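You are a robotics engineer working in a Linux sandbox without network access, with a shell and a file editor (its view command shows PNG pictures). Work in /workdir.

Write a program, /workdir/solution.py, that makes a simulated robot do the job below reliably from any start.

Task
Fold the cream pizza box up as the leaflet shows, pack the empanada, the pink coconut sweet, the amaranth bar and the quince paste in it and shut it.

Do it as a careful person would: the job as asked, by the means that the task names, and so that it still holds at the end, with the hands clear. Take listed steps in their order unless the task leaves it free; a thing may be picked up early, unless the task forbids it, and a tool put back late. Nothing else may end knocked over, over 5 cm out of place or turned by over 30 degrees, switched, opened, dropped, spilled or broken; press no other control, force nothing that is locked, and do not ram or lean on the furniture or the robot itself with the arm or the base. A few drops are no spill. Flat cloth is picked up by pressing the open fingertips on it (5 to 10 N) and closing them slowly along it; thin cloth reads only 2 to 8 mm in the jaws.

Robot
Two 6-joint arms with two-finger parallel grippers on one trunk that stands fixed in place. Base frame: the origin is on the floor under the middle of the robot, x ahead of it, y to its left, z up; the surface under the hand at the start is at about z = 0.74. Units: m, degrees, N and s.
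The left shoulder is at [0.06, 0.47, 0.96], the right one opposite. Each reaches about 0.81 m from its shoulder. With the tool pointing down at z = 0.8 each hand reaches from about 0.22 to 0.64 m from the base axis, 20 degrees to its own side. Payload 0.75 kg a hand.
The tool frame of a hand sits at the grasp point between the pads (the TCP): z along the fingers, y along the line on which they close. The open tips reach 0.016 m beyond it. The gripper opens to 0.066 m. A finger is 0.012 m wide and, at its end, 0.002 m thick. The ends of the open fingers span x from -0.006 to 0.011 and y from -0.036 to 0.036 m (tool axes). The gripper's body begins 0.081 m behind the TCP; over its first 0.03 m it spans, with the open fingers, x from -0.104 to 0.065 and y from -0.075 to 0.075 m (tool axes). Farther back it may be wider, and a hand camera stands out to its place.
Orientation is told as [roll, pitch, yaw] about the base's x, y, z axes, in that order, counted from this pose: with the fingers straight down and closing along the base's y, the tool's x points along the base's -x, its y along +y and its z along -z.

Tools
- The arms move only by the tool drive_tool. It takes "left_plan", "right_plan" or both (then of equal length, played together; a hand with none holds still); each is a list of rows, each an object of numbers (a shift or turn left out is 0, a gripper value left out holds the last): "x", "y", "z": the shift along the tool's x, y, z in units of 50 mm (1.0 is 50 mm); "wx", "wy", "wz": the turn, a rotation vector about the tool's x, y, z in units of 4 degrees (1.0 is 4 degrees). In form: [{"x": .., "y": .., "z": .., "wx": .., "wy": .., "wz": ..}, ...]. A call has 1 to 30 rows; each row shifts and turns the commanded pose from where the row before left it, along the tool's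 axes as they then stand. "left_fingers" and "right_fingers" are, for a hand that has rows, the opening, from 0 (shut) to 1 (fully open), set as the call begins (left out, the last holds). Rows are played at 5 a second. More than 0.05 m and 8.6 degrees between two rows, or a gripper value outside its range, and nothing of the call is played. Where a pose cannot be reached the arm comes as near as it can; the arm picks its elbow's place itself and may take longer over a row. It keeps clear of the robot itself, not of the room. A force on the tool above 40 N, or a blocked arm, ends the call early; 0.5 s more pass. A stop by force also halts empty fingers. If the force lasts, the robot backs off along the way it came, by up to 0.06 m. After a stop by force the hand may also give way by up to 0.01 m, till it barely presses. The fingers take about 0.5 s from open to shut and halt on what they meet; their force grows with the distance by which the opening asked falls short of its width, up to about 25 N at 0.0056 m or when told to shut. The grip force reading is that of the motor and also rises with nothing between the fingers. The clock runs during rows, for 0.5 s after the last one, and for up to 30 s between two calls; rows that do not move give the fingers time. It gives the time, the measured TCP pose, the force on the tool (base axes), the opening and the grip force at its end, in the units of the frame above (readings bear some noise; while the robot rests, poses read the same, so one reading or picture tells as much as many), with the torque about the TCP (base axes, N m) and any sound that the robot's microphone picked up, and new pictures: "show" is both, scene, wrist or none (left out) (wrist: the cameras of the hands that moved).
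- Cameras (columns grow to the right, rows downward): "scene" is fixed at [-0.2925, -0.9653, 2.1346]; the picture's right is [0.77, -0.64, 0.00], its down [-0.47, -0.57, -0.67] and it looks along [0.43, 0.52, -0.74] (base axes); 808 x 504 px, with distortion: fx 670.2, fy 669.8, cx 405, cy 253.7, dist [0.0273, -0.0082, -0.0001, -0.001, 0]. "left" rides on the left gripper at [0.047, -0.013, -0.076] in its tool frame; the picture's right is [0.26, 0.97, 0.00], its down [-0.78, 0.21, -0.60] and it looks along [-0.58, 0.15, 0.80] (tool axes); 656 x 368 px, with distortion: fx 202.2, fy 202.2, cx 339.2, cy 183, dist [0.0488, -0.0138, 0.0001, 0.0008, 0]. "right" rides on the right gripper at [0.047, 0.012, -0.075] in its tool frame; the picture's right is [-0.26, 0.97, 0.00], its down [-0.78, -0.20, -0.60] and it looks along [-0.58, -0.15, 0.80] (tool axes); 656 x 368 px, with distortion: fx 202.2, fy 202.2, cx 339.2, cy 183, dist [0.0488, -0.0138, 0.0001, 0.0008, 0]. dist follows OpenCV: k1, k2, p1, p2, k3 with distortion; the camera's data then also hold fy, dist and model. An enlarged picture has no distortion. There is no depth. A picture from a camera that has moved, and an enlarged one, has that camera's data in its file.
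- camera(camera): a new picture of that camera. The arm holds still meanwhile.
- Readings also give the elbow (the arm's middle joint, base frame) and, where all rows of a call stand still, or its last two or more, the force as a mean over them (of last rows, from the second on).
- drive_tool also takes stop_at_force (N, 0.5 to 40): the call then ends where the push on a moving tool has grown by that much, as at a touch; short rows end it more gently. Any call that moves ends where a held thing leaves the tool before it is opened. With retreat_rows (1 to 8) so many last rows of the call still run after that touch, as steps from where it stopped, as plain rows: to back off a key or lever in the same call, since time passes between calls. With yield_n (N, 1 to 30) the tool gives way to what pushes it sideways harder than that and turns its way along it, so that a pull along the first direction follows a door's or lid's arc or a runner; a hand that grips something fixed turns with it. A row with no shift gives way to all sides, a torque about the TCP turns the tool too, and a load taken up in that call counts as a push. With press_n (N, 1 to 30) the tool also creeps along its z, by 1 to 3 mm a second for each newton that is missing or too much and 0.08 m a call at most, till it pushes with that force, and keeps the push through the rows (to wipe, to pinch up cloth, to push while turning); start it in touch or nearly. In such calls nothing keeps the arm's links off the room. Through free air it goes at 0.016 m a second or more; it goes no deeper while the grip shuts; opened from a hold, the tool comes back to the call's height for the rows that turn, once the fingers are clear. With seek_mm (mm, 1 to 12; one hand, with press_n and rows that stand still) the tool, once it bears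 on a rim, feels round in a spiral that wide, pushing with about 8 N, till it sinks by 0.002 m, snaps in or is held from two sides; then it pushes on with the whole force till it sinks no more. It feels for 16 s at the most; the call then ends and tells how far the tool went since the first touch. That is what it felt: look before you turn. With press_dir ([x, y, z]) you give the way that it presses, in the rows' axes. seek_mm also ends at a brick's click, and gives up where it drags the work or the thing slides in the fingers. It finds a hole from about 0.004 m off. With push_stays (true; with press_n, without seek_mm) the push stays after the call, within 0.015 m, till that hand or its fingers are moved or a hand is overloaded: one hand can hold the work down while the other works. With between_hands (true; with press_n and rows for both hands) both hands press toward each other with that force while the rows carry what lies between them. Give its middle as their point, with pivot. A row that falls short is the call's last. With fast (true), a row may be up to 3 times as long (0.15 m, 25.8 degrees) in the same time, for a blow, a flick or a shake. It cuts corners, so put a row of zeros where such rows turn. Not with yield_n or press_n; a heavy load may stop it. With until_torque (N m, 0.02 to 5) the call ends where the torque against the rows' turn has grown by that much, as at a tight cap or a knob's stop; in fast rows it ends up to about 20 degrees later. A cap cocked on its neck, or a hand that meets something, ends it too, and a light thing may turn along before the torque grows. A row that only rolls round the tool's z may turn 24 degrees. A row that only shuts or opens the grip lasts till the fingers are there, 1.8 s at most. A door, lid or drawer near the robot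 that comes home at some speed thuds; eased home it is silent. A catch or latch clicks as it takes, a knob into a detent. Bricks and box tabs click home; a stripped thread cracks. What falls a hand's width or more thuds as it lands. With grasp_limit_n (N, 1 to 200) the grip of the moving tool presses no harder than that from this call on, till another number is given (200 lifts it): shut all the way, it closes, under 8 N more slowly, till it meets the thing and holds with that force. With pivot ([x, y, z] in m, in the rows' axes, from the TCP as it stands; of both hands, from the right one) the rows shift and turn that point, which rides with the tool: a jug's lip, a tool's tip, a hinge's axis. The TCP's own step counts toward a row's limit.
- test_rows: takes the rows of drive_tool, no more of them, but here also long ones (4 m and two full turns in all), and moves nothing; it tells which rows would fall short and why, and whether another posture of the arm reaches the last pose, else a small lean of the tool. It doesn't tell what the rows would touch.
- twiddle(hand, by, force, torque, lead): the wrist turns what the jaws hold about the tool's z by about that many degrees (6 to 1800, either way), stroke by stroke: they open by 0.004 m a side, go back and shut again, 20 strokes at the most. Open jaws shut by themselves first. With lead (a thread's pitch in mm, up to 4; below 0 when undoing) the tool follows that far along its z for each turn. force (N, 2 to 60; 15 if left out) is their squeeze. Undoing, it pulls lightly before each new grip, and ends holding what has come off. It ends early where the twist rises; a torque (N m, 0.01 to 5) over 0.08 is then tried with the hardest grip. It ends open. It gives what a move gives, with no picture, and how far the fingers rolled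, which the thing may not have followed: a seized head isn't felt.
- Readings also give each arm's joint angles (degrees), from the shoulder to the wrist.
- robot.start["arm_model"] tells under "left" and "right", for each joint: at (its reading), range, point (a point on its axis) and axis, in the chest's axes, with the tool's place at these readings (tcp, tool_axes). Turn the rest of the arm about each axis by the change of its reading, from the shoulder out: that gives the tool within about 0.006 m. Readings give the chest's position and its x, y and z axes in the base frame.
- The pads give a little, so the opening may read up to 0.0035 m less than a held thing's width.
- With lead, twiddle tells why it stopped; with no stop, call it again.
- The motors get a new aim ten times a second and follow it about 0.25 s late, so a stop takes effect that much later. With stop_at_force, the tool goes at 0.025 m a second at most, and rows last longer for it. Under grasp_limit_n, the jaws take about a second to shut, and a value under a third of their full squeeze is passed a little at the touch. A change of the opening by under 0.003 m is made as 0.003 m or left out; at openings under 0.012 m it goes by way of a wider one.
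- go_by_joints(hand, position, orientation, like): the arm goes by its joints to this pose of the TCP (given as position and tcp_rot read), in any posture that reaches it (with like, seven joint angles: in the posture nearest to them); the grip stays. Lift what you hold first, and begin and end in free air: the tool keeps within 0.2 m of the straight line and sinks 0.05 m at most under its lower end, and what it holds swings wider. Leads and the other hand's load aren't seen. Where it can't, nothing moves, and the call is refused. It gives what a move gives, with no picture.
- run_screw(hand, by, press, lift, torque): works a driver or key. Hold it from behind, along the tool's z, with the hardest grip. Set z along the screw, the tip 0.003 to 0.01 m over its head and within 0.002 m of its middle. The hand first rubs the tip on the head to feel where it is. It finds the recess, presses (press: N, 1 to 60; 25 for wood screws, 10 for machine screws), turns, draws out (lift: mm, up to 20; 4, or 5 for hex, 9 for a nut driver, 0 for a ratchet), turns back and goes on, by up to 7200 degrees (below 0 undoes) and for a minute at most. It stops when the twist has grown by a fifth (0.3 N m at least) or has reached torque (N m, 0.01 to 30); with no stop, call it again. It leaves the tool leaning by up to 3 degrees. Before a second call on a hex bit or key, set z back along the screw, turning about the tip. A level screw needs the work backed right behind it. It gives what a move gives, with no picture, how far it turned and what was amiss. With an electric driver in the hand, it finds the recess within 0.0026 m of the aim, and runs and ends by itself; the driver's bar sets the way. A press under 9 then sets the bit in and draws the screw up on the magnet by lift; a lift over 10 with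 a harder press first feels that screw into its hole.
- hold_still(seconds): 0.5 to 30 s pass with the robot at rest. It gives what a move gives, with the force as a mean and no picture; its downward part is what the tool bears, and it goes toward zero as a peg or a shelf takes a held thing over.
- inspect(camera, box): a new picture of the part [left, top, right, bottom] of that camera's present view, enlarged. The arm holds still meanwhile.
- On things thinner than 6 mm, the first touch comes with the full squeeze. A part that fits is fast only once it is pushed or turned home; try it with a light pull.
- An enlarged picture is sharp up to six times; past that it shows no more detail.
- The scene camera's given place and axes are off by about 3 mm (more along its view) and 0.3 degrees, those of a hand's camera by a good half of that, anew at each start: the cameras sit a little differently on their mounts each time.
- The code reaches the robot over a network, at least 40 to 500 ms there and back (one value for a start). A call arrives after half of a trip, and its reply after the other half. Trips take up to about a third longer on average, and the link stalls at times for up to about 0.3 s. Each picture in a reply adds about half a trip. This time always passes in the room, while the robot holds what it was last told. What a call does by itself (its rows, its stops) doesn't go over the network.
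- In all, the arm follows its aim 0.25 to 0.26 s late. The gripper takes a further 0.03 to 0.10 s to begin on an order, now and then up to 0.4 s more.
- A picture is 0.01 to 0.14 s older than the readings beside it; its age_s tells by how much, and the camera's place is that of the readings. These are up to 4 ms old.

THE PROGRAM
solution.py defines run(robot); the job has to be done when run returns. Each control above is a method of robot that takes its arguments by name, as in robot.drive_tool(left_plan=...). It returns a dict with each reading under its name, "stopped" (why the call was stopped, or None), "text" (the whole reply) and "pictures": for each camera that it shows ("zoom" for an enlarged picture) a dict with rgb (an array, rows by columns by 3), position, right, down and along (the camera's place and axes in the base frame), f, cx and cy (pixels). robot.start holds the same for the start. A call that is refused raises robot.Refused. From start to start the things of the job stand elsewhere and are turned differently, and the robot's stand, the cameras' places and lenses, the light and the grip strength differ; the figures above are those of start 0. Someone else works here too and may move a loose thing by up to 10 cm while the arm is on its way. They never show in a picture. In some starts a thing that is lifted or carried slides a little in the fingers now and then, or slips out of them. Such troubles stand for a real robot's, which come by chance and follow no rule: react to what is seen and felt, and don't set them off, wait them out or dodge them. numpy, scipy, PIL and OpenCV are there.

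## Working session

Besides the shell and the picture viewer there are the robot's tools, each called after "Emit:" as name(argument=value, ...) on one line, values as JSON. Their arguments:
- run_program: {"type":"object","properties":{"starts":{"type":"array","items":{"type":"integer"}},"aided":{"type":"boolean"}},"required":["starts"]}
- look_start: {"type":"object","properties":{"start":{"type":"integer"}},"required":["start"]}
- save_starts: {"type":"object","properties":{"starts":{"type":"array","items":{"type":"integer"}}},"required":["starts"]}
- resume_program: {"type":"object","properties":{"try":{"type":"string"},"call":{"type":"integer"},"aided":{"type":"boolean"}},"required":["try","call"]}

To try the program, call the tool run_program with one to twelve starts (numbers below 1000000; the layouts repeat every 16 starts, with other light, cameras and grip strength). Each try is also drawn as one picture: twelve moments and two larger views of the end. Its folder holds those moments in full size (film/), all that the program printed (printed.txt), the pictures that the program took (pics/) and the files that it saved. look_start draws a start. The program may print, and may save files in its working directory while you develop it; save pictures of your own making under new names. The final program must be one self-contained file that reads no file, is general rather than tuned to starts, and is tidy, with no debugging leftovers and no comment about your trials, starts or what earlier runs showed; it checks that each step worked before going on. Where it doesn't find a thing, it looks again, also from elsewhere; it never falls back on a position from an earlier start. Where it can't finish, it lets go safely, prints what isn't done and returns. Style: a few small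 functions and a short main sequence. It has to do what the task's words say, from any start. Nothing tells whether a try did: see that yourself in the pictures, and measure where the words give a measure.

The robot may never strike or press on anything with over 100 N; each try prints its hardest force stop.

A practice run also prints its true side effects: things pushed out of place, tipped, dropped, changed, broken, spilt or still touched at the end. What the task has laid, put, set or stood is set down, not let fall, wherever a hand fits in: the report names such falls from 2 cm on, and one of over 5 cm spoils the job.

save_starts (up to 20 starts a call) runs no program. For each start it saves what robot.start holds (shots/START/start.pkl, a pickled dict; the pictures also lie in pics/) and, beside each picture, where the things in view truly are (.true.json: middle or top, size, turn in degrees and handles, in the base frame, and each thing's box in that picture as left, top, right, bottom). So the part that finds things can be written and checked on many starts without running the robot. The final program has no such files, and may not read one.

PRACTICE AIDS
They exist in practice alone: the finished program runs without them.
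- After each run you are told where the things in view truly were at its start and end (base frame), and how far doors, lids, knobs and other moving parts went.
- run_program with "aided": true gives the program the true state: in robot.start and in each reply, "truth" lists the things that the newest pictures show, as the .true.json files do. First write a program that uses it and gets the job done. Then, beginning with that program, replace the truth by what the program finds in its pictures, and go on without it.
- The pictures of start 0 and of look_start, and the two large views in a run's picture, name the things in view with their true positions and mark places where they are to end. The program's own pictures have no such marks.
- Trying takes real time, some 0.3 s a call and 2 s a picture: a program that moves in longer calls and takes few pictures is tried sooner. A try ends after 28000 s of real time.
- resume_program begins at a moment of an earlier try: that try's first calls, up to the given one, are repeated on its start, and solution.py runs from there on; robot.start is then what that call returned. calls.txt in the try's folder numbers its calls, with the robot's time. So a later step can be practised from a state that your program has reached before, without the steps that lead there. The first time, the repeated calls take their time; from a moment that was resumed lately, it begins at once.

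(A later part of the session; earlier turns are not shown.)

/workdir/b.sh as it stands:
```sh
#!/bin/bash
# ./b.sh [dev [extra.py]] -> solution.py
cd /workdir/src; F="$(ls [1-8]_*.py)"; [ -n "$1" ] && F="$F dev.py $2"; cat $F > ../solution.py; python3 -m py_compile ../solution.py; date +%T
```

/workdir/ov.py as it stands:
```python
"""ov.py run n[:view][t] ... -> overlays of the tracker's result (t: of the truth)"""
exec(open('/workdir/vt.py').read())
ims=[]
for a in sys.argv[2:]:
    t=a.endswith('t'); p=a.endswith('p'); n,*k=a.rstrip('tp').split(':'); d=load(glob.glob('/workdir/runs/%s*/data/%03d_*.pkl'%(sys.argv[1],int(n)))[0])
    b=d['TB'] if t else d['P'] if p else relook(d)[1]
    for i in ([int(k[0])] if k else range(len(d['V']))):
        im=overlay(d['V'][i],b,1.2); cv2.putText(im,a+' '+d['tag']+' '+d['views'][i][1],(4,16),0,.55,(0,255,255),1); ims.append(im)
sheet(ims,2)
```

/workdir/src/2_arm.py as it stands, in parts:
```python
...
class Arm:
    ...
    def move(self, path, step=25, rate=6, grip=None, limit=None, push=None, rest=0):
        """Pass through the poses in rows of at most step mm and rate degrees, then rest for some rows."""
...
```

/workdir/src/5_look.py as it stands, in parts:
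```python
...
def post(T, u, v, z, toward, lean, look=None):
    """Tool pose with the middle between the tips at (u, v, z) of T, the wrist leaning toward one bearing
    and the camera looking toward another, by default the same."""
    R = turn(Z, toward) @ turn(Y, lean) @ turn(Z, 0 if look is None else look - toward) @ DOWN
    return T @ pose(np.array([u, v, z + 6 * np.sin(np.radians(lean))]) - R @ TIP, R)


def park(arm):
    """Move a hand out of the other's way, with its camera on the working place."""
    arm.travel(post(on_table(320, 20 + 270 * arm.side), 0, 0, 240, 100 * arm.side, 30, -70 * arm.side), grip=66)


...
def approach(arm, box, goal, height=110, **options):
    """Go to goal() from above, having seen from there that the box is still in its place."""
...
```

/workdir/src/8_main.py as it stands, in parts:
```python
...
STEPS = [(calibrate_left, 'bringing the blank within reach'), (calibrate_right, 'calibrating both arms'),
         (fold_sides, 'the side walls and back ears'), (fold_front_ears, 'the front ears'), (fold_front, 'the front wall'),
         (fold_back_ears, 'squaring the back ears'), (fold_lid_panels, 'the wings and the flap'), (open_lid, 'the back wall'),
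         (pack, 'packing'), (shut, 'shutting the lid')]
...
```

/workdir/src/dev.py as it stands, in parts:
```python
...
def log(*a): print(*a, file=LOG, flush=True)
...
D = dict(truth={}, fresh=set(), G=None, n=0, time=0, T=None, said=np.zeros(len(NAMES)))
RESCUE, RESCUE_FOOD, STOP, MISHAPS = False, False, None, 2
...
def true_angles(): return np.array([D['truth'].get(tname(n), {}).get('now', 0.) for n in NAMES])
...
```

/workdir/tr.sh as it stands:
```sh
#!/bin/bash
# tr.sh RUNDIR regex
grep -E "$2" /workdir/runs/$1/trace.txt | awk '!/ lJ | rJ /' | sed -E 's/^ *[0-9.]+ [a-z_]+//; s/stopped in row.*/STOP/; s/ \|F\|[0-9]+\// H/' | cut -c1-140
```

Emit:
run_program(starts=[18,27,24,33,37,44,46,51], aided=true)

```text
start 18: the program ran to its end; ended at 1425 s after 877 calls; force stops 0; side effects: none; picture: runs/071_start18/film.png
truly, at the start (base frame, m): cream pizza box middle [0.419, 0.199, 0.741], turned -2.0 degrees; empanada middle [0.506, -0.229, 0.759], turned 39.0 degrees; cream pizza box inside top [0.419, 0.2, 0.743], turned -2.0 degrees; pink coconut sweet middle [0.566, -0.292, 0.759], turned -51.0 degrees; amaranth bar middle [0.486, -0.357, 0.758], turned 35.0 degrees; quince paste middle [0.428, -0.296, 0.758], turned 43.0 degrees; cream pizza box inner wall middle [0.413, 0.032, 0.741], turned to 0.0 degrees (shut 90.0, open 0.0); cream pizza box wall top middle [0.414, 0.06, 0.741], turned to -0.0 degrees (shut 90.0, open 0.0); cream pizza box left front ear middle [0.309, 0.09, 0.741], turned to -0.0 degrees (shut 90.0, open 0.0); cream pizza box front wall middle [0.415, 0.088, 0.741], turned to -0.0 degrees (shut 90.0, open 0.0); sweets board middle [0.497, -0.294, 0.744], turned -51.0 degrees; cream pizza box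 left side middle [0.313, 0.203, 0.741], turned to 0.0 degrees (shut 90.0, open 0.0); cream pizza box right front ear middle [0.521, 0.083, 0.741], turned to -0.0 degrees (shut 90.0, open 0.0); cream pizza box right side middle [0.525, 0.195, 0.741], turned to 0.0 degrees (shut 90.0, open 0.0); cream pizza box left back ear middle [0.317, 0.313, 0.741], turned to 0.0 degrees (shut 90.0, open 0.0); cream pizza box back wall middle [0.423, 0.31, 0.741], turned to -0.0 degrees (shut 90.0, open 0.0)
truly, at the end (base frame, m): cream pizza box middle [0.399, -0.045, 0.741], turned -2.0 degrees; cream pizza box inside top [0.399, -0.043, 0.743], turned -2.0 degrees; cream pizza box wall top middle [0.395, -0.128, 0.791], turned to 78.9 degrees (shut 90.0, open 0.0); cream pizza box back wall middle [0.402, 0.043, 0.766], turned to 87.4 degrees (shut 90.0, open 0.0); cream pizza box lid flap middle [0.396, -0.12, 0.771], turned to 87.2 degrees (shut 90.0, open 0.0); cream pizza box lid middle [0.399, -0.038, 0.791], turned to 92.4 degrees (shut 90.0, open 0.0); cream pizza box inner wall middle [0.396, -0.124, 0.768], turned to 100.1 degrees (shut 90.0, open 0.0); cream pizza box front wall middle [0.395, -0.131, 0.766], turned to 89.5 degrees (shut 90.0, open 0.0); cream pizza box left front ear middle [0.343, -0.126, 0.766], turned to 89.6 degrees (shut 90.0, open 0.0); cream pizza box right lid wing middle [0.474, -0.044, 0.772], turned to 96.4 degrees (shut 90.0, open 0.0); cream pizza box left lid wing middle [0.324, -0.038, 0.772], turned to 96.0 degrees (shut 90.0, open 0.0); cream pizza box right side middle [0.48, -0.048, 0.766], turned to 89.2 degrees (shut 90.0, open 0.0); cream pizza box left side middle [0.317, -0.042, 0.766], turned to 90.4 degrees (shut 90.0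, open 0.0); sweets board middle [0.497, -0.294, 0.744], turned -51.0 degrees; pizza box leaflet middle [0.743, 0.087, 0.873], turned -80.0 degrees
truly, parts that move: cream pizza box inner wall turns from 90 (shut) to 0 (open) degrees: 0 at the start, 0 to 147.9 on the way, 100.1 at the end; cream pizza box wall top turns from 90 (shut) to 0 (open) degrees: -0 at the start, -0 to 81.1 on the way, 78.9 at the end; cream pizza box left front ear turns from 90 (shut) to 0 (open) degrees: -0 at the start, -22.7 to 136.9 on the way, 89.6 at the end; cream pizza box front wall turns from 90 (shut) to 0 (open) degrees: -0 at the start, -0.1 to 90.6 on the way, 89.5 at the end; cream pizza box left side turns from 90 (shut) to 0 (open) degrees: 0 at the start, 0 to 141.7 on the way, 90.4 at the end; cream pizza box right front ear turns from 90 (shut) to 0 (open) degrees: -0 at the start, -28 to 137.7 on the way, 89.6 at the end; cream pizza box right side turns from 90 (shut) to 0 (open) degrees: 0 at the start, 0 to 139 on the way, 89.2 at the end; cream pizza box left back ear turns from 90 (shut) to 0 (open) degrees: 0 at the start, -14.8 to 149.8 on the way, 89.5 at the end
calibrate_left: the pictures of the left camera do not agree

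start 27: the program ran to its end; ended at 1444 s after 893 calls; force stops 0; side effects: none; picture: runs/071_start27/film.png
truly, at the start (base frame, m): cream pizza box middle [0.382, 0.055, 0.741], turned 52.0 degrees; empanada middle [0.377, -0.336, 0.759], turned 178.0 degrees; cream pizza box inside top [0.381, 0.056, 0.743], turned 52.0 degrees; pink coconut sweet middle [0.374, -0.249, 0.759], turned 88.0 degrees; amaranth bar middle [0.477, -0.253, 0.758], turned 174.0 degrees; quince paste middle [0.48, -0.337, 0.758], turned -178.0 degrees; cream pizza box left side middle [0.316, -0.028, 0.741], turned to 0.0 degrees (shut 90.0, open 0.0); cream pizza box left back ear middle [0.23, 0.041, 0.741], turned to 0.0 degrees (shut 90.0, open 0.0); sweets board middle [0.427, -0.293, 0.744], turned 88.0 degrees; cream pizza box back wall middle [0.295, 0.124, 0.741], turned to -0.0 degrees (shut 90.0, open 0.0); cream pizza box left front ear middle [0.405, -0.098, 0.741], turned to -0.0 degrees (shut 90.0, open 0.0); cream pizza box front wall middle [0.469, -0.014, 0.741], turned to -0.0 degrees (shut 90.0, open 0.0); cream pizza box left lid wing middle [0.15, 0.117, 0.741], turned to 0.0 degrees (shut 90.0, open 0.0); cream pizza box wall top middle [0.491, -0.031, 0.741], turned to -0.0 degrees (shut 90.0, open 0.0); cream pizza box lid middle [0.212, 0.19, 0.741], turned to -0.0 degrees (shut 90.0, open 0.0); cream pizza box right side middle [0.448, 0.138, 0.741], turned to -0.0 degrees (shut 90.0, open 0.0)
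truly, at the end (base frame, m): cream pizza box middle [0.389, -0.053, 0.741], turned 0.0 degrees; cream pizza box inside top [0.389, -0.051, 0.743], turned 0.0 degrees; cream pizza box wall top middle [0.389, -0.137, 0.791], turned to 77.7 degrees (shut 90.0, open 0.0); cream pizza box back wall middle [0.39, 0.035, 0.766], turned to 87.5 degrees (shut 90.0, open 0.0); cream pizza box left back ear middle [0.336, 0.031, 0.766], turned to 89.6 degrees (shut 90.0, open 0.0); cream pizza box right back ear middle [0.444, 0.03, 0.766], turned to 89.5 degrees (shut 90.0, open 0.0); cream pizza box lid flap middle [0.389, -0.128, 0.771], turned to 87.4 degrees (shut 90.0, open 0.0); cream pizza box inner wall middle [0.389, -0.133, 0.768], turned to 101.2 degrees (shut 90.0, open 0.0); cream pizza box lid middle [0.389, -0.046, 0.791], turned to 92.2 degrees (shut 90.0, open 0.0); cream pizza box front wall middle [0.389, -0.14, 0.766], turned to 89.6 degrees (shut 90.0, open 0.0); cream pizza box left front ear middle [0.336, -0.136, 0.766], turned to 89.6 degrees (shut 90.0, open 0.0); cream pizza box right lid wing middle [0.463, -0.05, 0.772], turned to 99.3 degrees (shut 90.0, open 0.0); cream pizza box left lid wing middle [0.316, -0.049, 0.772], turned to 101.0 degrees (shut 90.0, open 0.0); cream pizza box right side middle [0.471, -0.054, 0.766], turned to 89.1 degrees (shut 90.0, open 0.0); cream pizza box left side middle [0.308, -0.053, 0.766], turned to 89.1 degrees (shut 90.0, open 0.0); sweets board middle [0.428, -0.293, 0.744], turned 88.0 degrees
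truly, parts that move: cream pizza box left side turns from 90 (shut) to 0 (open) degrees: 0 at the start, 0 to 138.7 on the way, 89.1 at the end; cream pizza box left back ear turns from 90 (shut) to 0 (open) degrees: 0 at the start, -8.7 to 152.8 on the way, 89.6 at the end; cream pizza box back wall turns from 90 (shut) to 0 (open) degrees: -0 at the start, -0.1 to 90.5 on the way, 87.5 at the end; cream pizza box left front ear turns from 90 (shut) to 0 (open) degrees: -0 at the start, -24.8 to 133.5 on the way, 89.6 at the end; cream pizza box front wall turns from 90 (shut) to 0 (open) degrees: -0 at the start, -0.1 to 90.6 on the way, 89.6 at the end; cream pizza box left lid wing turns from 90 (shut) to 0 (open) degrees: 0 at the start, 0 to 172 on the way, 101 at the end; cream pizza box wall top turns from 90 (shut) to 0 (open) degrees: -0 at the start, -0 to 79.8 on the way, 77.7 at the end; cream pizza box lid turns from 90 (shut) to 0 (open) degrees: -0 at the start, -0.6 to 92.2 on the way, 92.2 at the end

start 24: the program ran to its end; ended at 1367 s after 784 calls; force stops 0; side effects: none; picture: runs/071_start24/film.png
truly, at the start (base frame, m): cream pizza box middle [0.471, 0.051, 0.741], turned 9.0 degrees; empanada middle [0.388, -0.271, 0.759], turned 93.0 degrees; cream pizza box inside top [0.471, 0.053, 0.743], turned 9.0 degrees; pink coconut sweet middle [0.474, -0.259, 0.759], turned 3.0 degrees; amaranth bar middle [0.48, -0.362, 0.758], turned 89.0 degrees; quince paste middle [0.396, -0.374, 0.758], turned 97.0 degrees; sweets board middle [0.435, -0.316, 0.744], turned 3.0 degrees; cream pizza box left side middle [0.366, 0.034, 0.741], turned to -0.0 degrees (shut 90.0, open 0.0); cream pizza box left front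 ear middle [0.384, -0.077, 0.741], turned to -0.0 degrees (shut 90.0, open 0.0); cream pizza box left back ear middle [0.349, 0.144, 0.741], turned to 0.0 degrees (shut 90.0, open 0.0); cream pizza box inner wall middle [0.497, -0.114, 0.741], turned to 0.0 degrees (shut 90.0, open 0.0); cream pizza box front wall middle [0.488, -0.059, 0.741], turned to -0.0 degrees (shut 90.0, open 0.0); cream pizza box wall top middle [0.493, -0.086, 0.741], turned to -0.0 degrees (shut 90.0, open 0.0); cream pizza box back wall middle [0.453, 0.161, 0.741], turned to -0.0 degrees (shut 90.0, open 0.0); cream pizza box left lid wing middle [0.341, 0.254, 0.741], turned to 0.0 degrees (shut 90.0, open 0.0); cream pizza box right side middle [0.576, 0.068, 0.741], turned to -0.0 degrees (shut 90.0, open 0.0)
truly, at the end (base frame, m): cream pizza box middle [0.405, -0.043, 0.741], turned 5.0 degrees; empanada middle [0.369, -0.019, 0.753], turned 95.0 degrees; pink coconut sweet middle [0.474, -0.259, 0.759], turned 3.0 degrees; amaranth bar middle [0.471, -0.364, 0.758], turned 88.0 degrees; quince paste middle [0.396, -0.374, 0.758], turned 97.0 degrees; sweets board middle [0.435, -0.316, 0.744], turned 3.0 degrees; cream pizza box lid flap middle [0.385, 0.176, 0.919], turned to 60.9 degrees (shut 90.0, open 0.0); cream pizza box left lid wing middle [0.315, 0.112, 0.852], turned to 96.5 degrees (shut 90.0, open 0.0); cream pizza box lid middle [0.389, 0.131, 0.838], turned to 7.5 degrees (shut 90.0, open 0.0); cream pizza box wall top middle [0.413, -0.126, 0.791], turned to 77.7 degrees (shut 90.0, open 0.0); cream pizza box front wall middle [0.413, -0.129, 0.766], turned to 89.6 degrees (shut 90.0, open 0.0); cream pizza box inner wall middle [0.413, -0.122, 0.768], turned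 to 101.3 degrees (shut 90.0, open 0.0); cream pizza box right lid wing middle [0.465, 0.126, 0.852], turned to 96.0 degrees (shut 90.0, open 0.0); cream pizza box back wall middle [0.395, 0.062, 0.758], turned to 42.8 degrees (shut 90.0, open 0.0); cream pizza box right side middle [0.487, -0.035, 0.766], turned to 89.1 degrees (shut 90.0, open 0.0); cream pizza box left back ear middle [0.343, 0.035, 0.766], turned to 89.4 degrees (shut 90.0, open 0.0)
truly, parts that move: cream pizza box left side turns from 90 (shut) to 0 (open) degrees: -0 at the start, -0 to 139.2 on the way, 89.5 at the end; cream pizza box left front ear turns from 90 (shut) to 0 (open) degrees: -0 at the start, -16.9 to 135.9 on the way, 89.6 at the end; cream pizza box left back ear turns from 90 (shut) to 0 (open) degrees: 0 at the start, -9.7 to 152.2 on the way, 89.4 at the end; cream pizza box inner wall turns from 90 (shut) to 0 (open) degrees: 0 at the start, 0 to 148.9 on the way, 101.3 at the end; cream pizza box front wall turns from 90 (shut) to 0 (open) degrees: -0 at the start, -0.1 to 91.4 on the way, 89.6 at the end; cream pizza box wall top turns from 90 (shut) to 0 (open) degrees: -0 at the start, -0 to 79.9 on the way, 77.7 at the end; cream pizza box back wall turns from 90 (shut) to 0 (open) degrees: -0 at the start, -0.1 to 90.5 on the way, 42.8 at the end; cream pizza box left lid wing turns from 90 (shut) to 0 (open) degrees: 0 at the start, 0 to 163.5 on the way, 96.5 at the end
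pack: the box is not where it was
pack: the box is not where it was

start 33: the program ran to its end; ended at 1526 s after 810 calls; force stops 0; side effects: none; picture: runs/071_start33/film.png
truly, at the start (base frame, m): cream pizza box middle [0.428, 0.063, 0.741], turned 1.0 degrees; empanada middle [0.444, -0.359, 0.759], turned -163.0 degrees; cream pizza box inside top [0.428, 0.065, 0.743], turned 1.0 degrees; pink coconut sweet middle [0.413, -0.279, 0.759], turned 107.0 degrees; amaranth bar middle [0.512, -0.249, 0.758], turned -167.0 degrees; quince paste middle [0.542, -0.328, 0.758], turned -159.0 degrees; cream pizza box left side middle [0.322, 0.062, 0.741], turned to 0.0 degrees (shut 90.0, open 0.0); cream pizza box left front ear middle [0.323, -0.05, 0.741], turned to -0.0 degrees (shut 90.0, open 0.0); cream pizza box front wall middle [0.429, -0.048, 0.741], turned to -0.0 degrees (shut 90.0, open 0.0); cream pizza box wall top middle [0.429, -0.076, 0.741], turned to -0.0 degrees (shut 90.0, open 0.0); cream pizza box left back ear middle [0.321, 0.173, 0.741], turned to 0.0 degrees (shut 90.0, open 0.0); cream pizza box inner wall middle [0.43, -0.103, 0.741], turned to 0.0 degrees (shut 90.0, open 0.0); cream pizza box back wall middle [0.427, 0.175, 0.741], turned to -0.0 degrees (shut 90.0, open 0.0); sweets board middle [0.478, -0.303, 0.744], turned 107.0 degrees; cream pizza box right side middle [0.534, 0.065, 0.741], turned to 0.0 degrees (shut 90.0, open 0.0); cream pizza box right front ear middle [0.535, -0.048, 0.741], turned to -0.0 degrees (shut 90.0, open 0.0)
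truly, at the end (base frame, m): cream pizza box middle [0.402, -0.055, 0.741], turned 2.0 degrees; cream pizza box inside top [0.402, -0.054, 0.743], turned 2.0 degrees; cream pizza box wall top middle [0.404, -0.139, 0.791], turned to 78.4 degrees (shut 90.0, open 0.0); cream pizza box back wall middle [0.399, 0.032, 0.766], turned to 87.5 degrees (shut 90.0, open 0.0); cream pizza box left back ear middle [0.345, 0.027, 0.766], turned to 89.5 degrees (shut 90.0, open 0.0); cream pizza box lid middle [0.401, -0.048, 0.79], turned to 93.1 degrees (shut 90.0, open 0.0); cream pizza box lid flap middle [0.404, -0.13, 0.769], turned to 86.7 degrees (shut 90.0, open 0.0); cream pizza box inner wall middle [0.404, -0.135, 0.768], turned to 100.6 degrees (shut 90.0, open 0.0); cream pizza box front wall middle [0.404, -0.142, 0.766], turned to 89.5 degrees (shut 90.0, open 0.0); cream pizza box left front ear middle [0.352, -0.14, 0.766], turned to 89.6 degrees (shut 90.0, open 0.0); cream pizza box right lid wing middle [0.476, -0.049, 0.771], turned to 96.4 degrees (shut 90.0, open 0.0); cream pizza box left lid wing middle [0.326, -0.053, 0.771], turned to 94.9 degrees (shut 90.0, open 0.0); cream pizza box right side middle [0.483, -0.053, 0.766], turned to 90.5 degrees (shut 90.0, open 0.0); cream pizza box left side middle [0.32, -0.058, 0.766], turned to 89.3 degrees (shut 90.0, open 0.0); sweets board middle [0.478, -0.303, 0.744], turned 106.0 degrees; pizza box leaflet middle [0.794, 0.035, 0.873], turned -87.0 degrees
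truly, parts that move: cream pizza box left side turns from 90 (shut) to 0 (open) degrees: 0 at the start, 0 to 141.7 on the way, 89.3 at the end; cream pizza box left front ear turns from 90 (shut) to 0 (open) degrees: -0 at the start, -20.2 to 136.8 on the way, 89.6 at the end; cream pizza box front wall turns from 90 (shut) to 0 (open) degrees: -0 at the start, -0.1 to 90.6 on the way, 89.5 at the end; cream pizza box wall top turns from 90 (shut) to 0 (open) degrees: -0 at the start, -0 to 80.5 on the way, 78.4 at the end; cream pizza box left back ear turns from 90 (shut) to 0 (open) degrees: 0 at the start, -15 to 154.7 on the way, 89.5 at the end; cream pizza box inner wall turns from 90 (shut) to 0 (open) degrees: 0 at the start, 0 to 145.6 on the way, 100.6 at the end; cream pizza box back wall turns from 90 (shut) to 0 (open) degrees: -0 at the start, -0.1 to 90.6 on the way, 87.5 at the end; cream pizza box right side turns from 90 (shut) to 0 (open) degrees: 0 at the start, 0 to 137.2 on the way, 90.5 at the end

start 37: the program ran to its end; ended at 1353 s after 849 calls; force stops 0; side effects: none; picture: runs/071_start37/film.png
truly, at the start (base frame, m): cream pizza box middle [0.449, 0.079, 0.741], turned 15.0 degrees; empanada middle [0.457, -0.247, 0.759], turned 40.0 degrees; cream pizza box inside top [0.449, 0.081, 0.743], turned 15.0 degrees; pink coconut sweet middle [0.517, -0.309, 0.759], turned -50.0 degrees; amaranth bar middle [0.438, -0.375, 0.758], turned 36.0 degrees; quince paste middle [0.379, -0.314, 0.758], turned 44.0 degrees; cream pizza box left side middle [0.347, 0.051, 0.741], turned to 0.0 degrees (shut 90.0, open 0.0); cream pizza box left front ear middle [0.377, -0.057, 0.741], turned to -0.0 degrees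 (shut 90.0, open 0.0); cream pizza box left back ear middle [0.318, 0.158, 0.741], turned to 0.0 degrees (shut 90.0, open 0.0); cream pizza box front wall middle [0.479, -0.028, 0.741], turned to -0.0 degrees (shut 90.0, open 0.0); cream pizza box wall top middle [0.486, -0.055, 0.741], turned to -0.0 degrees (shut 90.0, open 0.0); cream pizza box back wall middle [0.42, 0.186, 0.741], turned to -0.0 degrees (shut 90.0, open 0.0); cream pizza box inner wall middle [0.493, -0.082, 0.741], turned to 0.0 degrees (shut 90.0, open 0.0); cream pizza box left lid wing middle [0.298, 0.266, 0.741], turned to 0.0 degrees (shut 90.0, open 0.0); cream pizza box right side middle [0.552, 0.107, 0.741], turned to 0.0 degrees (shut 90.0, open 0.0); sweets board middle [0.448, -0.312, 0.744], turned -50.0 degrees
truly, at the end (base frame, m): cream pizza box middle [0.397, -0.045, 0.741], turned 1.0 degrees; cream pizza box inside top [0.397, -0.043, 0.743], turned 1.0 degrees; cream pizza box wall top middle [0.398, -0.128, 0.791], turned to 78.4 degrees (shut 90.0, open 0.0); cream pizza box back wall middle [0.396, 0.043, 0.766], turned to 87.4 degrees (shut 90.0, open 0.0); cream pizza box left back ear middle [0.342, 0.038, 0.766], turned to 89.4 degrees (shut 90.0, open 0.0); cream pizza box lid flap middle [0.398, -0.12, 0.772], turned to 87.6 degrees (shut 90.0, open 0.0); cream pizza box inner wall middle [0.398, -0.124, 0.768], turned to 100.6 degrees (shut 90.0, open 0.0); cream pizza box lid middle [0.397, -0.038, 0.791], turned to 92.0 degrees (shut 90.0, open 0.0); cream pizza box front wall middle [0.398, -0.132, 0.766], turned to 89.5 degrees (shut 90.0, open 0.0); cream pizza box left front ear middle [0.346, -0.129, 0.766], turned to 89.6 degrees (shut 90.0, open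 0.0); cream pizza box right lid wing middle [0.472, -0.04, 0.772], turned to 95.8 degrees (shut 90.0, open 0.0); cream pizza box left lid wing middle [0.324, -0.042, 0.773], turned to 101.0 degrees (shut 90.0, open 0.0); cream pizza box right side middle [0.479, -0.044, 0.766], turned to 89.1 degrees (shut 90.0, open 0.0); cream pizza box left side middle [0.315, -0.046, 0.766], turned to 89.1 degrees (shut 90.0, open 0.0); sweets board middle [0.448, -0.312, 0.744], turned -50.0 degrees; pizza box leaflet middle [0.744, 0.153, 0.873], turned -74.0 degrees
truly, parts that move: cream pizza box left side turns from 90 (shut) to 0 (open) degrees: 0 at the start, 0 to 140.3 on the way, 89.1 at the end; cream pizza box left front ear turns from 90 (shut) to 0 (open) degrees: -0 at the start, -25.3 to 136.4 on the way, 89.6 at the end; cream pizza box left back ear turns from 90 (shut) to 0 (open) degrees: 0 at the start, -12 to 150.1 on the way, 89.4 at the end; cream pizza box front wall turns from 90 (shut) to 0 (open) degrees: -0 at the start, -0.1 to 90.6 on the way, 89.5 at the end; cream pizza box wall top turns from 90 (shut) to 0 (open) degrees: -0 at the start, -0 to 80.5 on the way, 78.4 at the end; cream pizza box back wall turns from 90 (shut) to 0 (open) degrees: -0 at the start, -0.1 to 90.5 on the way, 87.4 at the end; cream pizza box inner wall turns from 90 (shut) to 0 (open) degrees: 0 at the start, 0 to 146.8 on the way, 100.6 at the end; cream pizza box left lid wing turns from 90 (shut) to 0 (open) degrees: 0 at the start, 0 to 172 on the way, 101 at the end

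start 44: the program ran to its end; ended at 1716 s after 928 calls; force stops 1, the hardest at 52 N; side effects: none; picture: runs/071_start44/film.png
truly, at the start (base frame, m): cream pizza box middle [0.461, 0.041, 0.741], turned -8.0 degrees; empanada middle [0.463, -0.394, 0.759], turned -104.0 degrees; cream pizza box inside top [0.461, 0.043, 0.743], turned -8.0 degrees; pink coconut sweet middle [0.377, -0.381, 0.759], turned 166.0 degrees; amaranth bar middle [0.401, -0.281, 0.758], turned -108.0 degrees; quince paste middle [0.484, -0.294, 0.758], turned -100.0 degrees; sweets board middle [0.431, -0.337, 0.744], turned 166.0 degrees; cream pizza box left front ear middle [0.341, -0.056, 0.741], turned to -0.0 degrees (shut 90.0, open 0.0); cream pizza box left side middle [0.355, 0.055, 0.741], turned to 0.0 degrees (shut 90.0, open 0.0); cream pizza box front wall middle [0.446, -0.069, 0.741], turned to -0.0 degrees (shut 90.0, open 0.0); cream pizza box wall top middle [0.442, -0.097, 0.741], turned to -0.0 degrees (shut 90.0, open 0.0); cream pizza box left back ear middle [0.37, 0.165, 0.741], turned to 0.0 degrees (shut 90.0, open 0.0); cream pizza box inner wall middle [0.438, -0.124, 0.741], turned to 0.0 degrees (shut 90.0, open 0.0); cream pizza box back wall middle [0.475, 0.151, 0.741], turned to -0.0 degrees (shut 90.0, open 0.0); cream pizza box right front ear middle [0.551, -0.084, 0.741], turned to -0.0 degrees (shut 90.0, open 0.0); cream pizza box right side middle [0.566, 0.027, 0.741], turned to 0.0 degrees (shut 90.0, open 0.0)
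truly, at the end (base frame, m): cream pizza box middle [0.394, -0.084, 0.741], turned 3.0 degrees; cream pizza box inside top [0.394, -0.082, 0.743], turned 3.0 degrees; cream pizza box wall top middle [0.397, -0.167, 0.79], turned to 90.6 degrees (shut 90.0, open 0.0); cream pizza box back wall middle [0.39, 0.004, 0.766], turned to 87.5 degrees (shut 90.0, open 0.0); cream pizza box left back ear middle [0.336, -0.003, 0.766], turned to 89.4 degrees (shut 90.0, open 0.0); cream pizza box right back ear middle [0.444, 0.002, 0.766], turned to 89.4 degrees (shut 90.0, open 0.0); cream pizza box lid middle [0.393, -0.077, 0.788], turned to 94.1 degrees (shut 90.0, open 0.0); cream pizza box inner wall middle [0.397, -0.164, 0.766], turned to 89.8 degrees (shut 90.0, open 0.0); cream pizza box lid flap middle [0.397, -0.16, 0.766], turned to 84.3 degrees (shut 90.0, open 0.0); cream pizza box front wall middle [0.397, -0.171, 0.766], turned to 89.5 degrees (shut 90.0, open 0.0); cream pizza box left front ear middle [0.345, -0.17, 0.766], turned to 89.6 degrees (shut 90.0, open 0.0); cream pizza box right lid wing middle [0.469, -0.076, 0.769], turned to 93.3 degrees (shut 90.0, open 0.0); cream pizza box left lid wing middle [0.317, -0.083, 0.769], turned to 91.1 degrees (shut 90.0, open 0.0); cream pizza box right side middle [0.475, -0.08, 0.766], turned to 89.5 degrees (shut 90.0, open 0.0); cream pizza box left side middle [0.312, -0.088, 0.766], turned to 89.5 degrees (shut 90.0, open 0.0); sweets board middle [0.431, -0.337, 0.744], turned 167.0 degrees
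truly, parts that move: cream pizza box left front ear turns from 90 (shut) to 0 (open) degrees: -0 at the start, -27.7 to 137.9 on the way, 89.6 at the end; cream pizza box left side turns from 90 (shut) to 0 (open) degrees: 0 at the start, 0 to 138.7 on the way, 89.5 at the end; cream pizza box front wall turns from 90 (shut) to 0 (open) degrees: -0 at the start, -0.1 to 90.6 on the way, 89.5 at the end; cream pizza box wall top turns from 90 (shut) to 0 (open) degrees: -0 at the start, -0 to 90.7 on the way, 90.6 at the end; cream pizza box left back ear turns from 90 (shut) to 0 (open) degrees: 0 at the start, -8.7 to 152.1 on the way, 89.4 at the end; cream pizza box inner wall turns from 90 (shut) to 0 (open) degrees: 0 at the start, 0 to 148.7 on the way, 89.8 at the end; cream pizza box back wall turns from 90 (shut) to 0 (open) degrees: -0 at the start, -0.1 to 90.5 on the way, 87.5 at the end; cream pizza box right front ear turns from 90 (shut) to 0 (open) degrees: -0 at the start, -23.7 to 138.5 on the way, 89.6 at the end
shut: the lid does not stay shut
shut: the right hand met something

start 46: the program ran to its end; ended at 1454 s after 864 calls; force stops 0; side effects: none; picture: runs/071_start46/film.png
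truly, at the start (base frame, m): cream pizza box middle [0.423, 0.105, 0.741], turned -15.0 degrees; empanada middle [0.554, -0.321, 0.759], turned -60.0 degrees; cream pizza box inside top [0.423, 0.107, 0.743], turned -15.0 degrees; pink coconut sweet middle [0.482, -0.37, 0.759], turned -150.0 degrees; amaranth bar middle [0.432, -0.28, 0.758], turned -64.0 degrees; quince paste middle [0.501, -0.233, 0.758], turned -56.0 degrees; cream pizza box left front ear middle [0.291, 0.025, 0.741], turned to -0.0 degrees (shut 90.0, open 0.0); cream pizza box left side middle [0.321, 0.133, 0.741], turned to 0.0 degrees (shut 90.0, open 0.0); cream pizza box front wall middle [0.394, -0.002, 0.741], turned to -0.0 degrees (shut 90.0, open 0.0); cream pizza box wall top middle [0.386, -0.029, 0.741], turned to -0.0 degrees (shut 90.0, open 0.0); sweets board middle [0.492, -0.301, 0.744], turned -150.0 degrees; cream pizza box inner wall middle [0.379, -0.056, 0.741], turned to 0.0 degrees (shut 90.0, open 0.0); cream pizza box left back ear middle [0.35, 0.24, 0.741], turned to 0.0 degrees (shut 90.0, open 0.0); cream pizza box right front ear middle [0.496, -0.031, 0.741], turned to -0.0 degrees (shut 90.0, open 0.0); cream pizza box right side middle [0.525, 0.077, 0.741], turned to 0.0 degrees (shut 90.0, open 0.0); cream pizza box back wall middle [0.452, 0.212, 0.741], turned to -0.0 degrees (shut 90.0, open 0.0)
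truly, at the end (base frame, m): cream pizza box middle [0.388, -0.052, 0.741], turned 3.0 degrees; cream pizza box inside top [0.388, -0.05, 0.743], turned 3.0 degrees; cream pizza box back wall middle [0.384, 0.035, 0.766], turned to 87.4 degrees (shut 90.0, open 0.0); cream pizza box wall top middle [0.391, -0.136, 0.791], turned to 77.2 degrees (shut 90.0, open 0.0); cream pizza box left back ear middle [0.33, 0.029, 0.766], turned to 89.4 degrees (shut 90.0, open 0.0); cream pizza box lid flap middle [0.391, -0.127, 0.772], turned to 87.7 degrees (shut 90.0, open 0.0); cream pizza box lid middle [0.387, -0.045, 0.791], turned to 91.9 degrees (shut 90.0, open 0.0); cream pizza box inner wall middle [0.391, -0.132, 0.768], turned to 101.7 degrees (shut 90.0, open 0.0); cream pizza box front wall middle [0.392, -0.139, 0.766], turned to 89.6 degrees (shut 90.0, open 0.0); cream pizza box left front ear middle [0.339, -0.138, 0.766], turned to 89.6 degrees (shut 90.0, open 0.0); cream pizza box right lid wing middle [0.462, -0.045, 0.773], turned to 98.3 degrees (shut 90.0, open 0.0); cream pizza box left lid wing middle [0.311, -0.052, 0.773], turned to 92.9 degrees (shut 90.0, open 0.0); cream pizza box right side middle [0.469, -0.049, 0.766], turned to 89.1 degrees (shut 90.0, open 0.0); cream pizza box left side middle [0.306, -0.056, 0.766], turned to 89.2 degrees (shut 90.0, open 0.0); sweets board middle [0.492, -0.301, 0.744], turned -150.0 degrees; pizza box leaflet middle [0.794, 0.07, 0.873], turned -70.0 degrees
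truly, parts that move: cream pizza box left front ear turns from 90 (shut) to 0 (open) degrees: -0 at the start, -24.3 to 138.1 on the way, 89.6 at the end; cream pizza box left side turns from 90 (shut) to 0 (open) degrees: 0 at the start, 0 to 139.7 on the way, 89.2 at the end; cream pizza box front wall turns from 90 (shut) to 0 (open) degrees: -0 at the start, -0.1 to 90.6 on the way, 89.6 at the end; cream pizza box wall top turns from 90 (shut) to 0 (open) degrees: -0 at the start, -0 to 79.5 on the way, 77.2 at the end; cream pizza box inner wall turns from 90 (shut) to 0 (open) degrees: 0 at the start, 0 to 148.4 on the way, 101.7 at the end; cream pizza box left back ear turns from 90 (shut) to 0 (open) degrees: 0 at the start, -10.7 to 150.7 on the way, 89.4 at the end; cream pizza box right front ear turns from 90 (shut) to 0 (open) degrees: -0 at the start, -24.9 to 140 on the way, 89.6 at the end; cream pizza box right side turns from 90 (shut) to 0 (open) degrees: 0 at the start, 0 to 140.1 on the way, 89.1 at the end
fold_lid_panels: the flap does not stay folded

start 51: the program ran to its end; ended at 1685 s after 863 calls; force stops 0; side effects: none; picture: runs/071_start51/film.png
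truly, at the start (base frame, m): cream pizza box middle [0.431, 0.072, 0.741], turned 29.0 degrees; empanada middle [0.427, -0.345, 0.759], turned -157.0 degrees; cream pizza box inside top [0.43, 0.074, 0.743], turned 29.0 degrees; pink coconut sweet middle [0.387, -0.268, 0.759], turned 113.0 degrees; amaranth bar middle [0.482, -0.228, 0.758], turned -161.0 degrees; quince paste middle [0.521, -0.303, 0.758], turned -153.0 degrees; sweets board middle [0.454, -0.285, 0.744], turned 113.0 degrees; cream pizza box left side middle [0.338, 0.021, 0.741], turned to 0.0 degrees (shut 90.0, open 0.0); cream pizza box left back ear middle [0.285, 0.118, 0.741], turned to 0.0 degrees (shut 90.0, open 0.0); cream pizza box left front ear middle [0.393, -0.078, 0.741], turned to -0.0 degrees (shut 90.0, open 0.0); cream pizza box back wall middle [0.377, 0.17, 0.741], turned to -0.0 degrees (shut 90.0, open 0.0); cream pizza box left lid wing middle [0.24, 0.219, 0.741], turned to 0.0 degrees (shut 90.0, open 0.0); cream pizza box inner wall middle [0.512, -0.074, 0.741], turned to 0.0 degrees (shut 90.0, open 0.0); cream pizza box front wall middle [0.485, -0.025, 0.741], turned to -0.0 degrees (shut 90.0, open 0.0); cream pizza box lid middle [0.326, 0.262, 0.741], turned to 0.0 degrees (shut 90.0, open 0.0); cream pizza box wall top middle [0.498, -0.05, 0.741], turned to -0.0 degrees (shut 90.0, open 0.0)
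truly, at the end (base frame, m): cream pizza box middle [0.394, -0.053, 0.741], turned 2.0 degrees; cream pizza box inside top [0.394, -0.051, 0.743], turned 2.0 degrees; cream pizza box wall top middle [0.397, -0.137, 0.791], turned to 78.6 degrees (shut 90.0, open 0.0); cream pizza box back wall middle [0.391, 0.035, 0.766], turned to 87.5 degrees (shut 90.0, open 0.0); cream pizza box left back ear middle [0.337, 0.028, 0.766], turned to 89.5 degrees (shut 90.0, open 0.0); cream pizza box right back ear middle [0.445, 0.032, 0.766], turned to 89.5 degrees (shut 90.0, open 0.0); cream pizza box lid flap middle [0.397, -0.128, 0.77], turned to 87.1 degrees (shut 90.0, open 0.0); cream pizza box lid middle [0.394, -0.046, 0.79], turned to 92.5 degrees (shut 90.0, open 0.0); cream pizza box inner wall middle [0.397, -0.133, 0.768], turned to 100.4 degrees (shut 90.0, open 0.0); cream pizza box front wall middle [0.397, -0.14, 0.766], turned to 89.5 degrees (shut 90.0, open 0.0); cream pizza box right lid wing middle [0.468, -0.046, 0.772], turned to 98.9 degrees (shut 90.0, open 0.0); cream pizza box left lid wing middle [0.32, -0.052, 0.772], turned to 100.5 degrees (shut 90.0, open 0.0); cream pizza box right side middle [0.476, -0.05, 0.766], turned to 89.2 degrees (shut 90.0, open 0.0); cream pizza box left side middle [0.312, -0.056, 0.766], turned to 89.2 degrees (shut 90.0, open 0.0); sweets board middle [0.454, -0.285, 0.744], turned 113.0 degrees; pizza box leaflet middle [0.711, 0.233, 0.873], turned -87.0 degrees
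truly, parts that move: cream pizza box left side turns from 90 (shut) to 0 (open) degrees: 0 at the start, 0 to 138.4 on the way, 89.2 at the end; cream pizza box left back ear turns from 90 (shut) to 0 (open) degrees: 0 at the start, -8 to 150.8 on the way, 89.5 at the end; cream pizza box left front ear turns from 90 (shut) to 0 (open) degrees: -0 at the start, -28.1 to 137 on the way, 89.6 at the end; cream pizza box back wall turns from 90 (shut) to 0 (open) degrees: -0 at the start, -0.1 to 90.5 on the way, 87.5 at the end; cream pizza box left lid wing turns from 90 (shut) to 0 (open) degrees: 0 at the start, 0 to 170.3 on the way, 100.5 at the end; cream pizza box inner wall turns from 90 (shut) to 0 (open) degrees: 0 at the start, 0 to 149.2 on the way, 100.4 at the end; cream pizza box front wall turns from 90 (shut) to 0 (open) degrees: -0 at the start, -0.1 to 90.6 on the way, 89.5 at the end; cream pizza box lid turns from 90 (shut) to 0 (open) degrees: 0 at the start, -0.7 to 92.5 on the way, 92.5 at the end
```

```bash
cd /workdir; grep -nE "MISHAP|STOP|LOST|BLOCK|TEXT|REFUS" runs/071_start*/log.txt | grep -v "left the tool" | sed 's/runs.071_start//; s/.log.txt//' | cut -c1-200; sed -n '/MARK pack/,$p' runs/071_start44/log.txt | cut -c1-170
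```

```text
18:3:MISHAP the pictures of the left camera do not agree calibrate:668<calibrate_left:1369 
18:27:36 crimp:IW IW32 | LOST [0 1 0] IW-8 BL+6
18:41:  TEXT 757.4 heard: click, click
24:39:  TEXT 709.6 heard: click, click
24:69:98 put  | LOST [ 0 -1  0]
24:70:MISHAP the box is not where it was put:1287<carry:1327<pack_one:1345<pack:1461 FW90 WT78 IW101 BW43 LID8 LF61 SL90 FL90 BL89 WL96 SR89 FR90 BR89 WR96
24:73:104 put  | LOST [ 0 -1  0]
24:74:MISHAP the box is not where it was put:1287<carry:1327<pack_one:1345<pack:1461 FW90 WT78 IW101 BW43 LID8 LF61 SL90 FL90 BL89 WL96 SR89 FR90 BR89 WR96
24:77:110 put  | LOST [ 0 -1  0]
24:78:MISHAP the box is not where it was put:1287<carry:1327<pack_one:1345<pack:1461 FW90 WT78 IW101 BW43 LID8 LF61 SL90 FL90 BL89 WL96 SR89 FR90 BR89 WR96
27:44:  TEXT 813.2 heard: click, click
33:39:  TEXT 798.7 heard: click, click
37:41:  TEXT 683.8 heard: click, click
44:42:  TEXT 802.0 heard: click, click
44:92:MISHAP the lid does not stay shut shut:1472 FW89 WT90 IW90 BW86 LID83 LF92 SL89 FL90 BL89 WL92 SR89 FR90 BR89 WR94
44:97:  STOP tuck_lid stopped in row 7 (right hand): the force on the tool passed its limit 
44:98:MISHAP the right hand met something play:258<move:249<tuck_lid:1145<shut:1469 FW89 WT91 IW90 BW87 LID91 LF87 SL89 FL90 BL89 WL91 SR89 FR90 BR89 WR93
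46:38:  TEXT 699.7 heard: click, click
46:46:MISHAP the flap does not stay folded bend:1362<fold_lid_panels:1433 FW90 WT78 IW102 SL89 FL90 BL88 SR89 FR90 BR90 WR11
51:46:  TEXT 906.1 heard: click, click
MARK pack 1415.9 [386. -51.] 2 FW90 WT78 IW101 BW42 LID7 LF63 SL89 FL90 BL90 WL93 SR89 FR90 BR90 WR95 34:30
120 hold  | OFF [ 0 -5  0]
121 raise_lid  moved [0 5 0]
122 tuck_lid LID68
123 shut WT90 IW90 BW86 LID83 LF92 moved [ -2 -20   0] | OFF [ 0 -1  0] WT-12 IW+11
MISHAP the lid does not stay shut shut:1472 FW89 WT90 IW90 BW86 LID83 LF92 SL89 FL90 BL89 WL92 SR89 FR90 BR89 WR94
124 find:LID  | OFF [4 0 1] WT-12 IW+11
125 hold  | OFF [3 0 1] WT-12 IW+11
126 raise_lid  | OFF [ 0 -1  0] WT-12 IW+11
127 tuck_lid  | OFF [ 0 -1  0] WT-12 IW+11
  STOP tuck_lid stopped in row 7 (right hand): the force on the tool passed its limit 
MISHAP the right hand met something play:258<move:249<tuck_lid:1145<shut:1469 FW89 WT91 IW90 BW87 LID91 LF87 SL89 FL90 BL89 WL91 SR89 FR90 BR89 WR93
128 find:LID  moved [ 7 -7  1] | OFF [1 0 0] WT-13 IW+11
129 hold  | OFF [0 0 0] WT-13 IW+11
130 raise_lid  | OFF [0 1 0] WT-13 IW+11
131 tuck_lid LID94 LF84 | OFF [-3 -1 -1] WT-13 IW+11 LID-10
132 shut  | OFF [-2  0  0] WT-13 IW+11
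MARK shut 1715.6 [394. -84.] 3 FW90 WT91 IW90 BW88 LID94 LF84 SL90 FL90 BL89 WL91 SR90 FR90 BR89 WR93 41:04
```

View /workdir/runs/071_start37/film.png

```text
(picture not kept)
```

```bash
cd /workdir && ./tr.sh 071_start44 "tuck_lid" | head -27; ./tr.sh 071_start37 press_front
```

```text
:715 r4 +[31,-170,164.8] -[-29,-168,166.0] w60.0 g0 F[-1,1,-8] H12  
:715 r16 +[2,-27,178.0] -[3,-85,146.2] w66.0 g0 F[-9,-9,-1] H9  
:719 r3 +[1,-29,110.3] -[1,-87,79.1] w66.0 g0 F[3,0,5] H8 LID74 LF67 
:1133 r4 +[1,-38,89.8] -[1,-100,69.2] w66.0 g0 F[-10,-10,2] H7 LID73 LF63 
:1134 l8 +[-31,109,25.3] -[30,109,25.4] w60.2 g0 F[-6,7,5] H9  
:1135 l4 +[-30,93,24.9] -[31,93,25.3] w60.2 g0 F[-8,9,3] H10  
:1136 r3 +[1,-38,90.3] -[0,-103,84.6] w66.0 g0 F[-10,-10,2] H12  
:1139 r3 +[1,-37,89.4] -[1,-90,80.4] w54.0 g0 F[11,10,-2] H10  
:1139 r2 +[1,-37,88.3] -[1,-86,76.5] w51.1 g1 F[11,9,-4] H10 LID75 LF69 
:1139 r2 +[1,-36,87.9] -[1,-82,74.2] w48.2 g1 F[12,10,-2] H10 LF79 
:1139 r2 +[1,-36,87.7] -[1,-79,72.2] w45.5 g0 F[10,9,-4] H9 LID77 LF87 
:1139 r2 +[1,-35,88.3] -[1,-74,71.4] w42.8 g1 F[11,7,-3] H8 LID78 LF96 
:1139 r2 +[1,-36,88.0] -[1,-72,70.3] w40.1 g1 F[10,7,-3] H9 LF102 
:1139 r2 +[1,-35,88.1] -[1,-71,70.2] w40.1 g1 F[-6,-8,-0] H8 LF104 box389,-52,3 
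:1139 r2 +[1,-34,88.3] -[1,-70,70.5] w40.1 g1 F[-8,-10,3] H7  
:1142 r7 +[1,-40,71.2] -[1,-73,49.5] w40.0 g1 F[3,-0,6] H6 LID85 LF101 
:1143 r2 +[1,-31,72.1] -[1,-80,53.2] w51.8 g0 F[-10,-8,3] H6 LF91 box387,-57,2 
:1144 r3 +[1,-19,77.8] -[1,-80,52.8] w65.2 g0 F[9,12,0] H4  box388,-68,3 
:1145 r9 +[5,-16,78.9] -[4,-71,46.3] w64.3 g0 F[-7,-4,34] H5 WT89 IW92 LF105 
:1146 l5 +[-31,143,124.5] -[29,143,124.7] w60.2 g0 F[0,-1,-7] H35 WT91 IW90 
:1147 r13 +[7,-13,194.1] -[7,-70,160.7] w65.8 g0 F[-1,-1,-9] H6 LID83 LF92 box386,-72,3 
:715 r4 +[38,-164,164.0] -[-22,-165,164.0] w59.8 g0 F[-1,1,-7] H13  
:715 r18 +[2,-28,182.7] -[3,-81,143.3] w65.8 g0 F[-6,-5,1] H9  
:719 r3 +[-2,-29,109.9] -[-1,-82,70.2] w65.8 g0 F[4,1,4] H9  
:1133 r4 +[0,-37,90.0] -[0,-96,60.3] w65.8 g0 F[-10,-8,2] H8  
:1134 l8 +[-30,110,25.8] -[30,110,26.0] w60.4 g0 F[-7,8,3] H10  
:1135 l4 +[-30,94,25.2] -[30,94,25.6] w60.4 g0 F[-9,9,2] H10  
:1035 l3 +[-16,42,76.4] -[8,42,76.3] w24.3 g0 F[-2,2,-6] H24  box392,24,1 
:715 l1 +[-16,42,78.3] -[8,42,78.1] w24.3 g0 F[-2,2,-7] H23  
:715 l11 +[-70,19,79.2] -[-70,19,79.2] w0.0 g21 F[5,-12,-5] H17  
:719 l1 +[-70,19,79.3] -[-70,19,79.3] w0.0 g21 F[5,-10,-4] H17 WT60 
:1037 l7 +[-66,-81,65.3] -[-66,-81,65.3] w0.0 g21 F[-4,15,1] H15  
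:1038 l3 +[-66,-82,56.1] -[-66,-82,56.1] w0.0 g21 F[0,2,4] H15  
:1041 l3 +[-66,-83,55.4] -[-66,-83,55.4] w0.0 g21 F[1,-4,12] H14  
:1043 r3 +[48,-80,13.9] -[48,-89,14.6] w9.0 g10 F[-13,-14,14] H12 IW119 
:1041 l3 +[-66,-82,54.9] -[-66,-82,54.9] w0.0 g21 F[5,-13,18] H21 WT65 IW115 
:1041 l3 +[-66,-82,54.6] -[-66,-82,54.6] w0.0 g22 F[9,-18,20] H18 WT71 IW109 
:1041 l3 +[-66,-82,53.5] -[-66,-82,53.5] w0.0 g21 F[11,-23,24] H15 WT79 IW101 SL89 SR89 
:1043 r3 +[48,-80,11.3] -[48,-89,12.0] w9.0 g17 F[-3,-2,16] H35  
:1044 l11 +[-71,17,83.9] -[-71,17,83.9] w0.0 g21 F[4,-13,-5] H17 WT80 IW100 box393,25,0 
:1046 r3 +[46,-70,3.7] -[46,-110,7.1] w39.7 g0 F[18,19,-5] H12 WT79 box394,27,0 
:1047 r3 +[46,-84,69.8] -[46,-124,73.0] w40.0 g0 F[14,18,-4] H13  
```

```bash
cd /workdir && cat > src/x_seat.py <<'EOF'

def fold_back_ears(left, right, box):
    WT = lambda: (right.robot.camera(camera='right'), log('  WT', true_angles()[[2, 3]], D['time']))
    park(left)
    at = lambda z, u=0: post(box.T, u, -83, z, -90, 3, 90)
    approach(right, box, lambda: at(62), 120, grip=0, limit=200)
    right.move(at(53), step=3)
    for force in (15, 22, 27, 31, 34, 37):
        right.move(at(51), push=-force * Z, rest=3); WT()
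    right.move(at(70)); WT()
STEPS[5] = (fold_back_ears, ''); STOP, MISHAPS = 'fold_back_ears', 0
EOF
./b.sh dev x_seat.py; for s in 37 18 27; do t=$(grep "^MARK fold_front " runs/071_start$s/log.txt | cut -d' ' -f3); awk -v t=$t -v s=$s '$4=="hold_still" && ($2-t)^2<0.02 {print s, $1}' runs/071_start$s/calls.txt; done; python3 ov.py 071_start24 98:0 98:1 && echo ok
```

```text
00:43:24
37 419
18 442
27 505
ok
```

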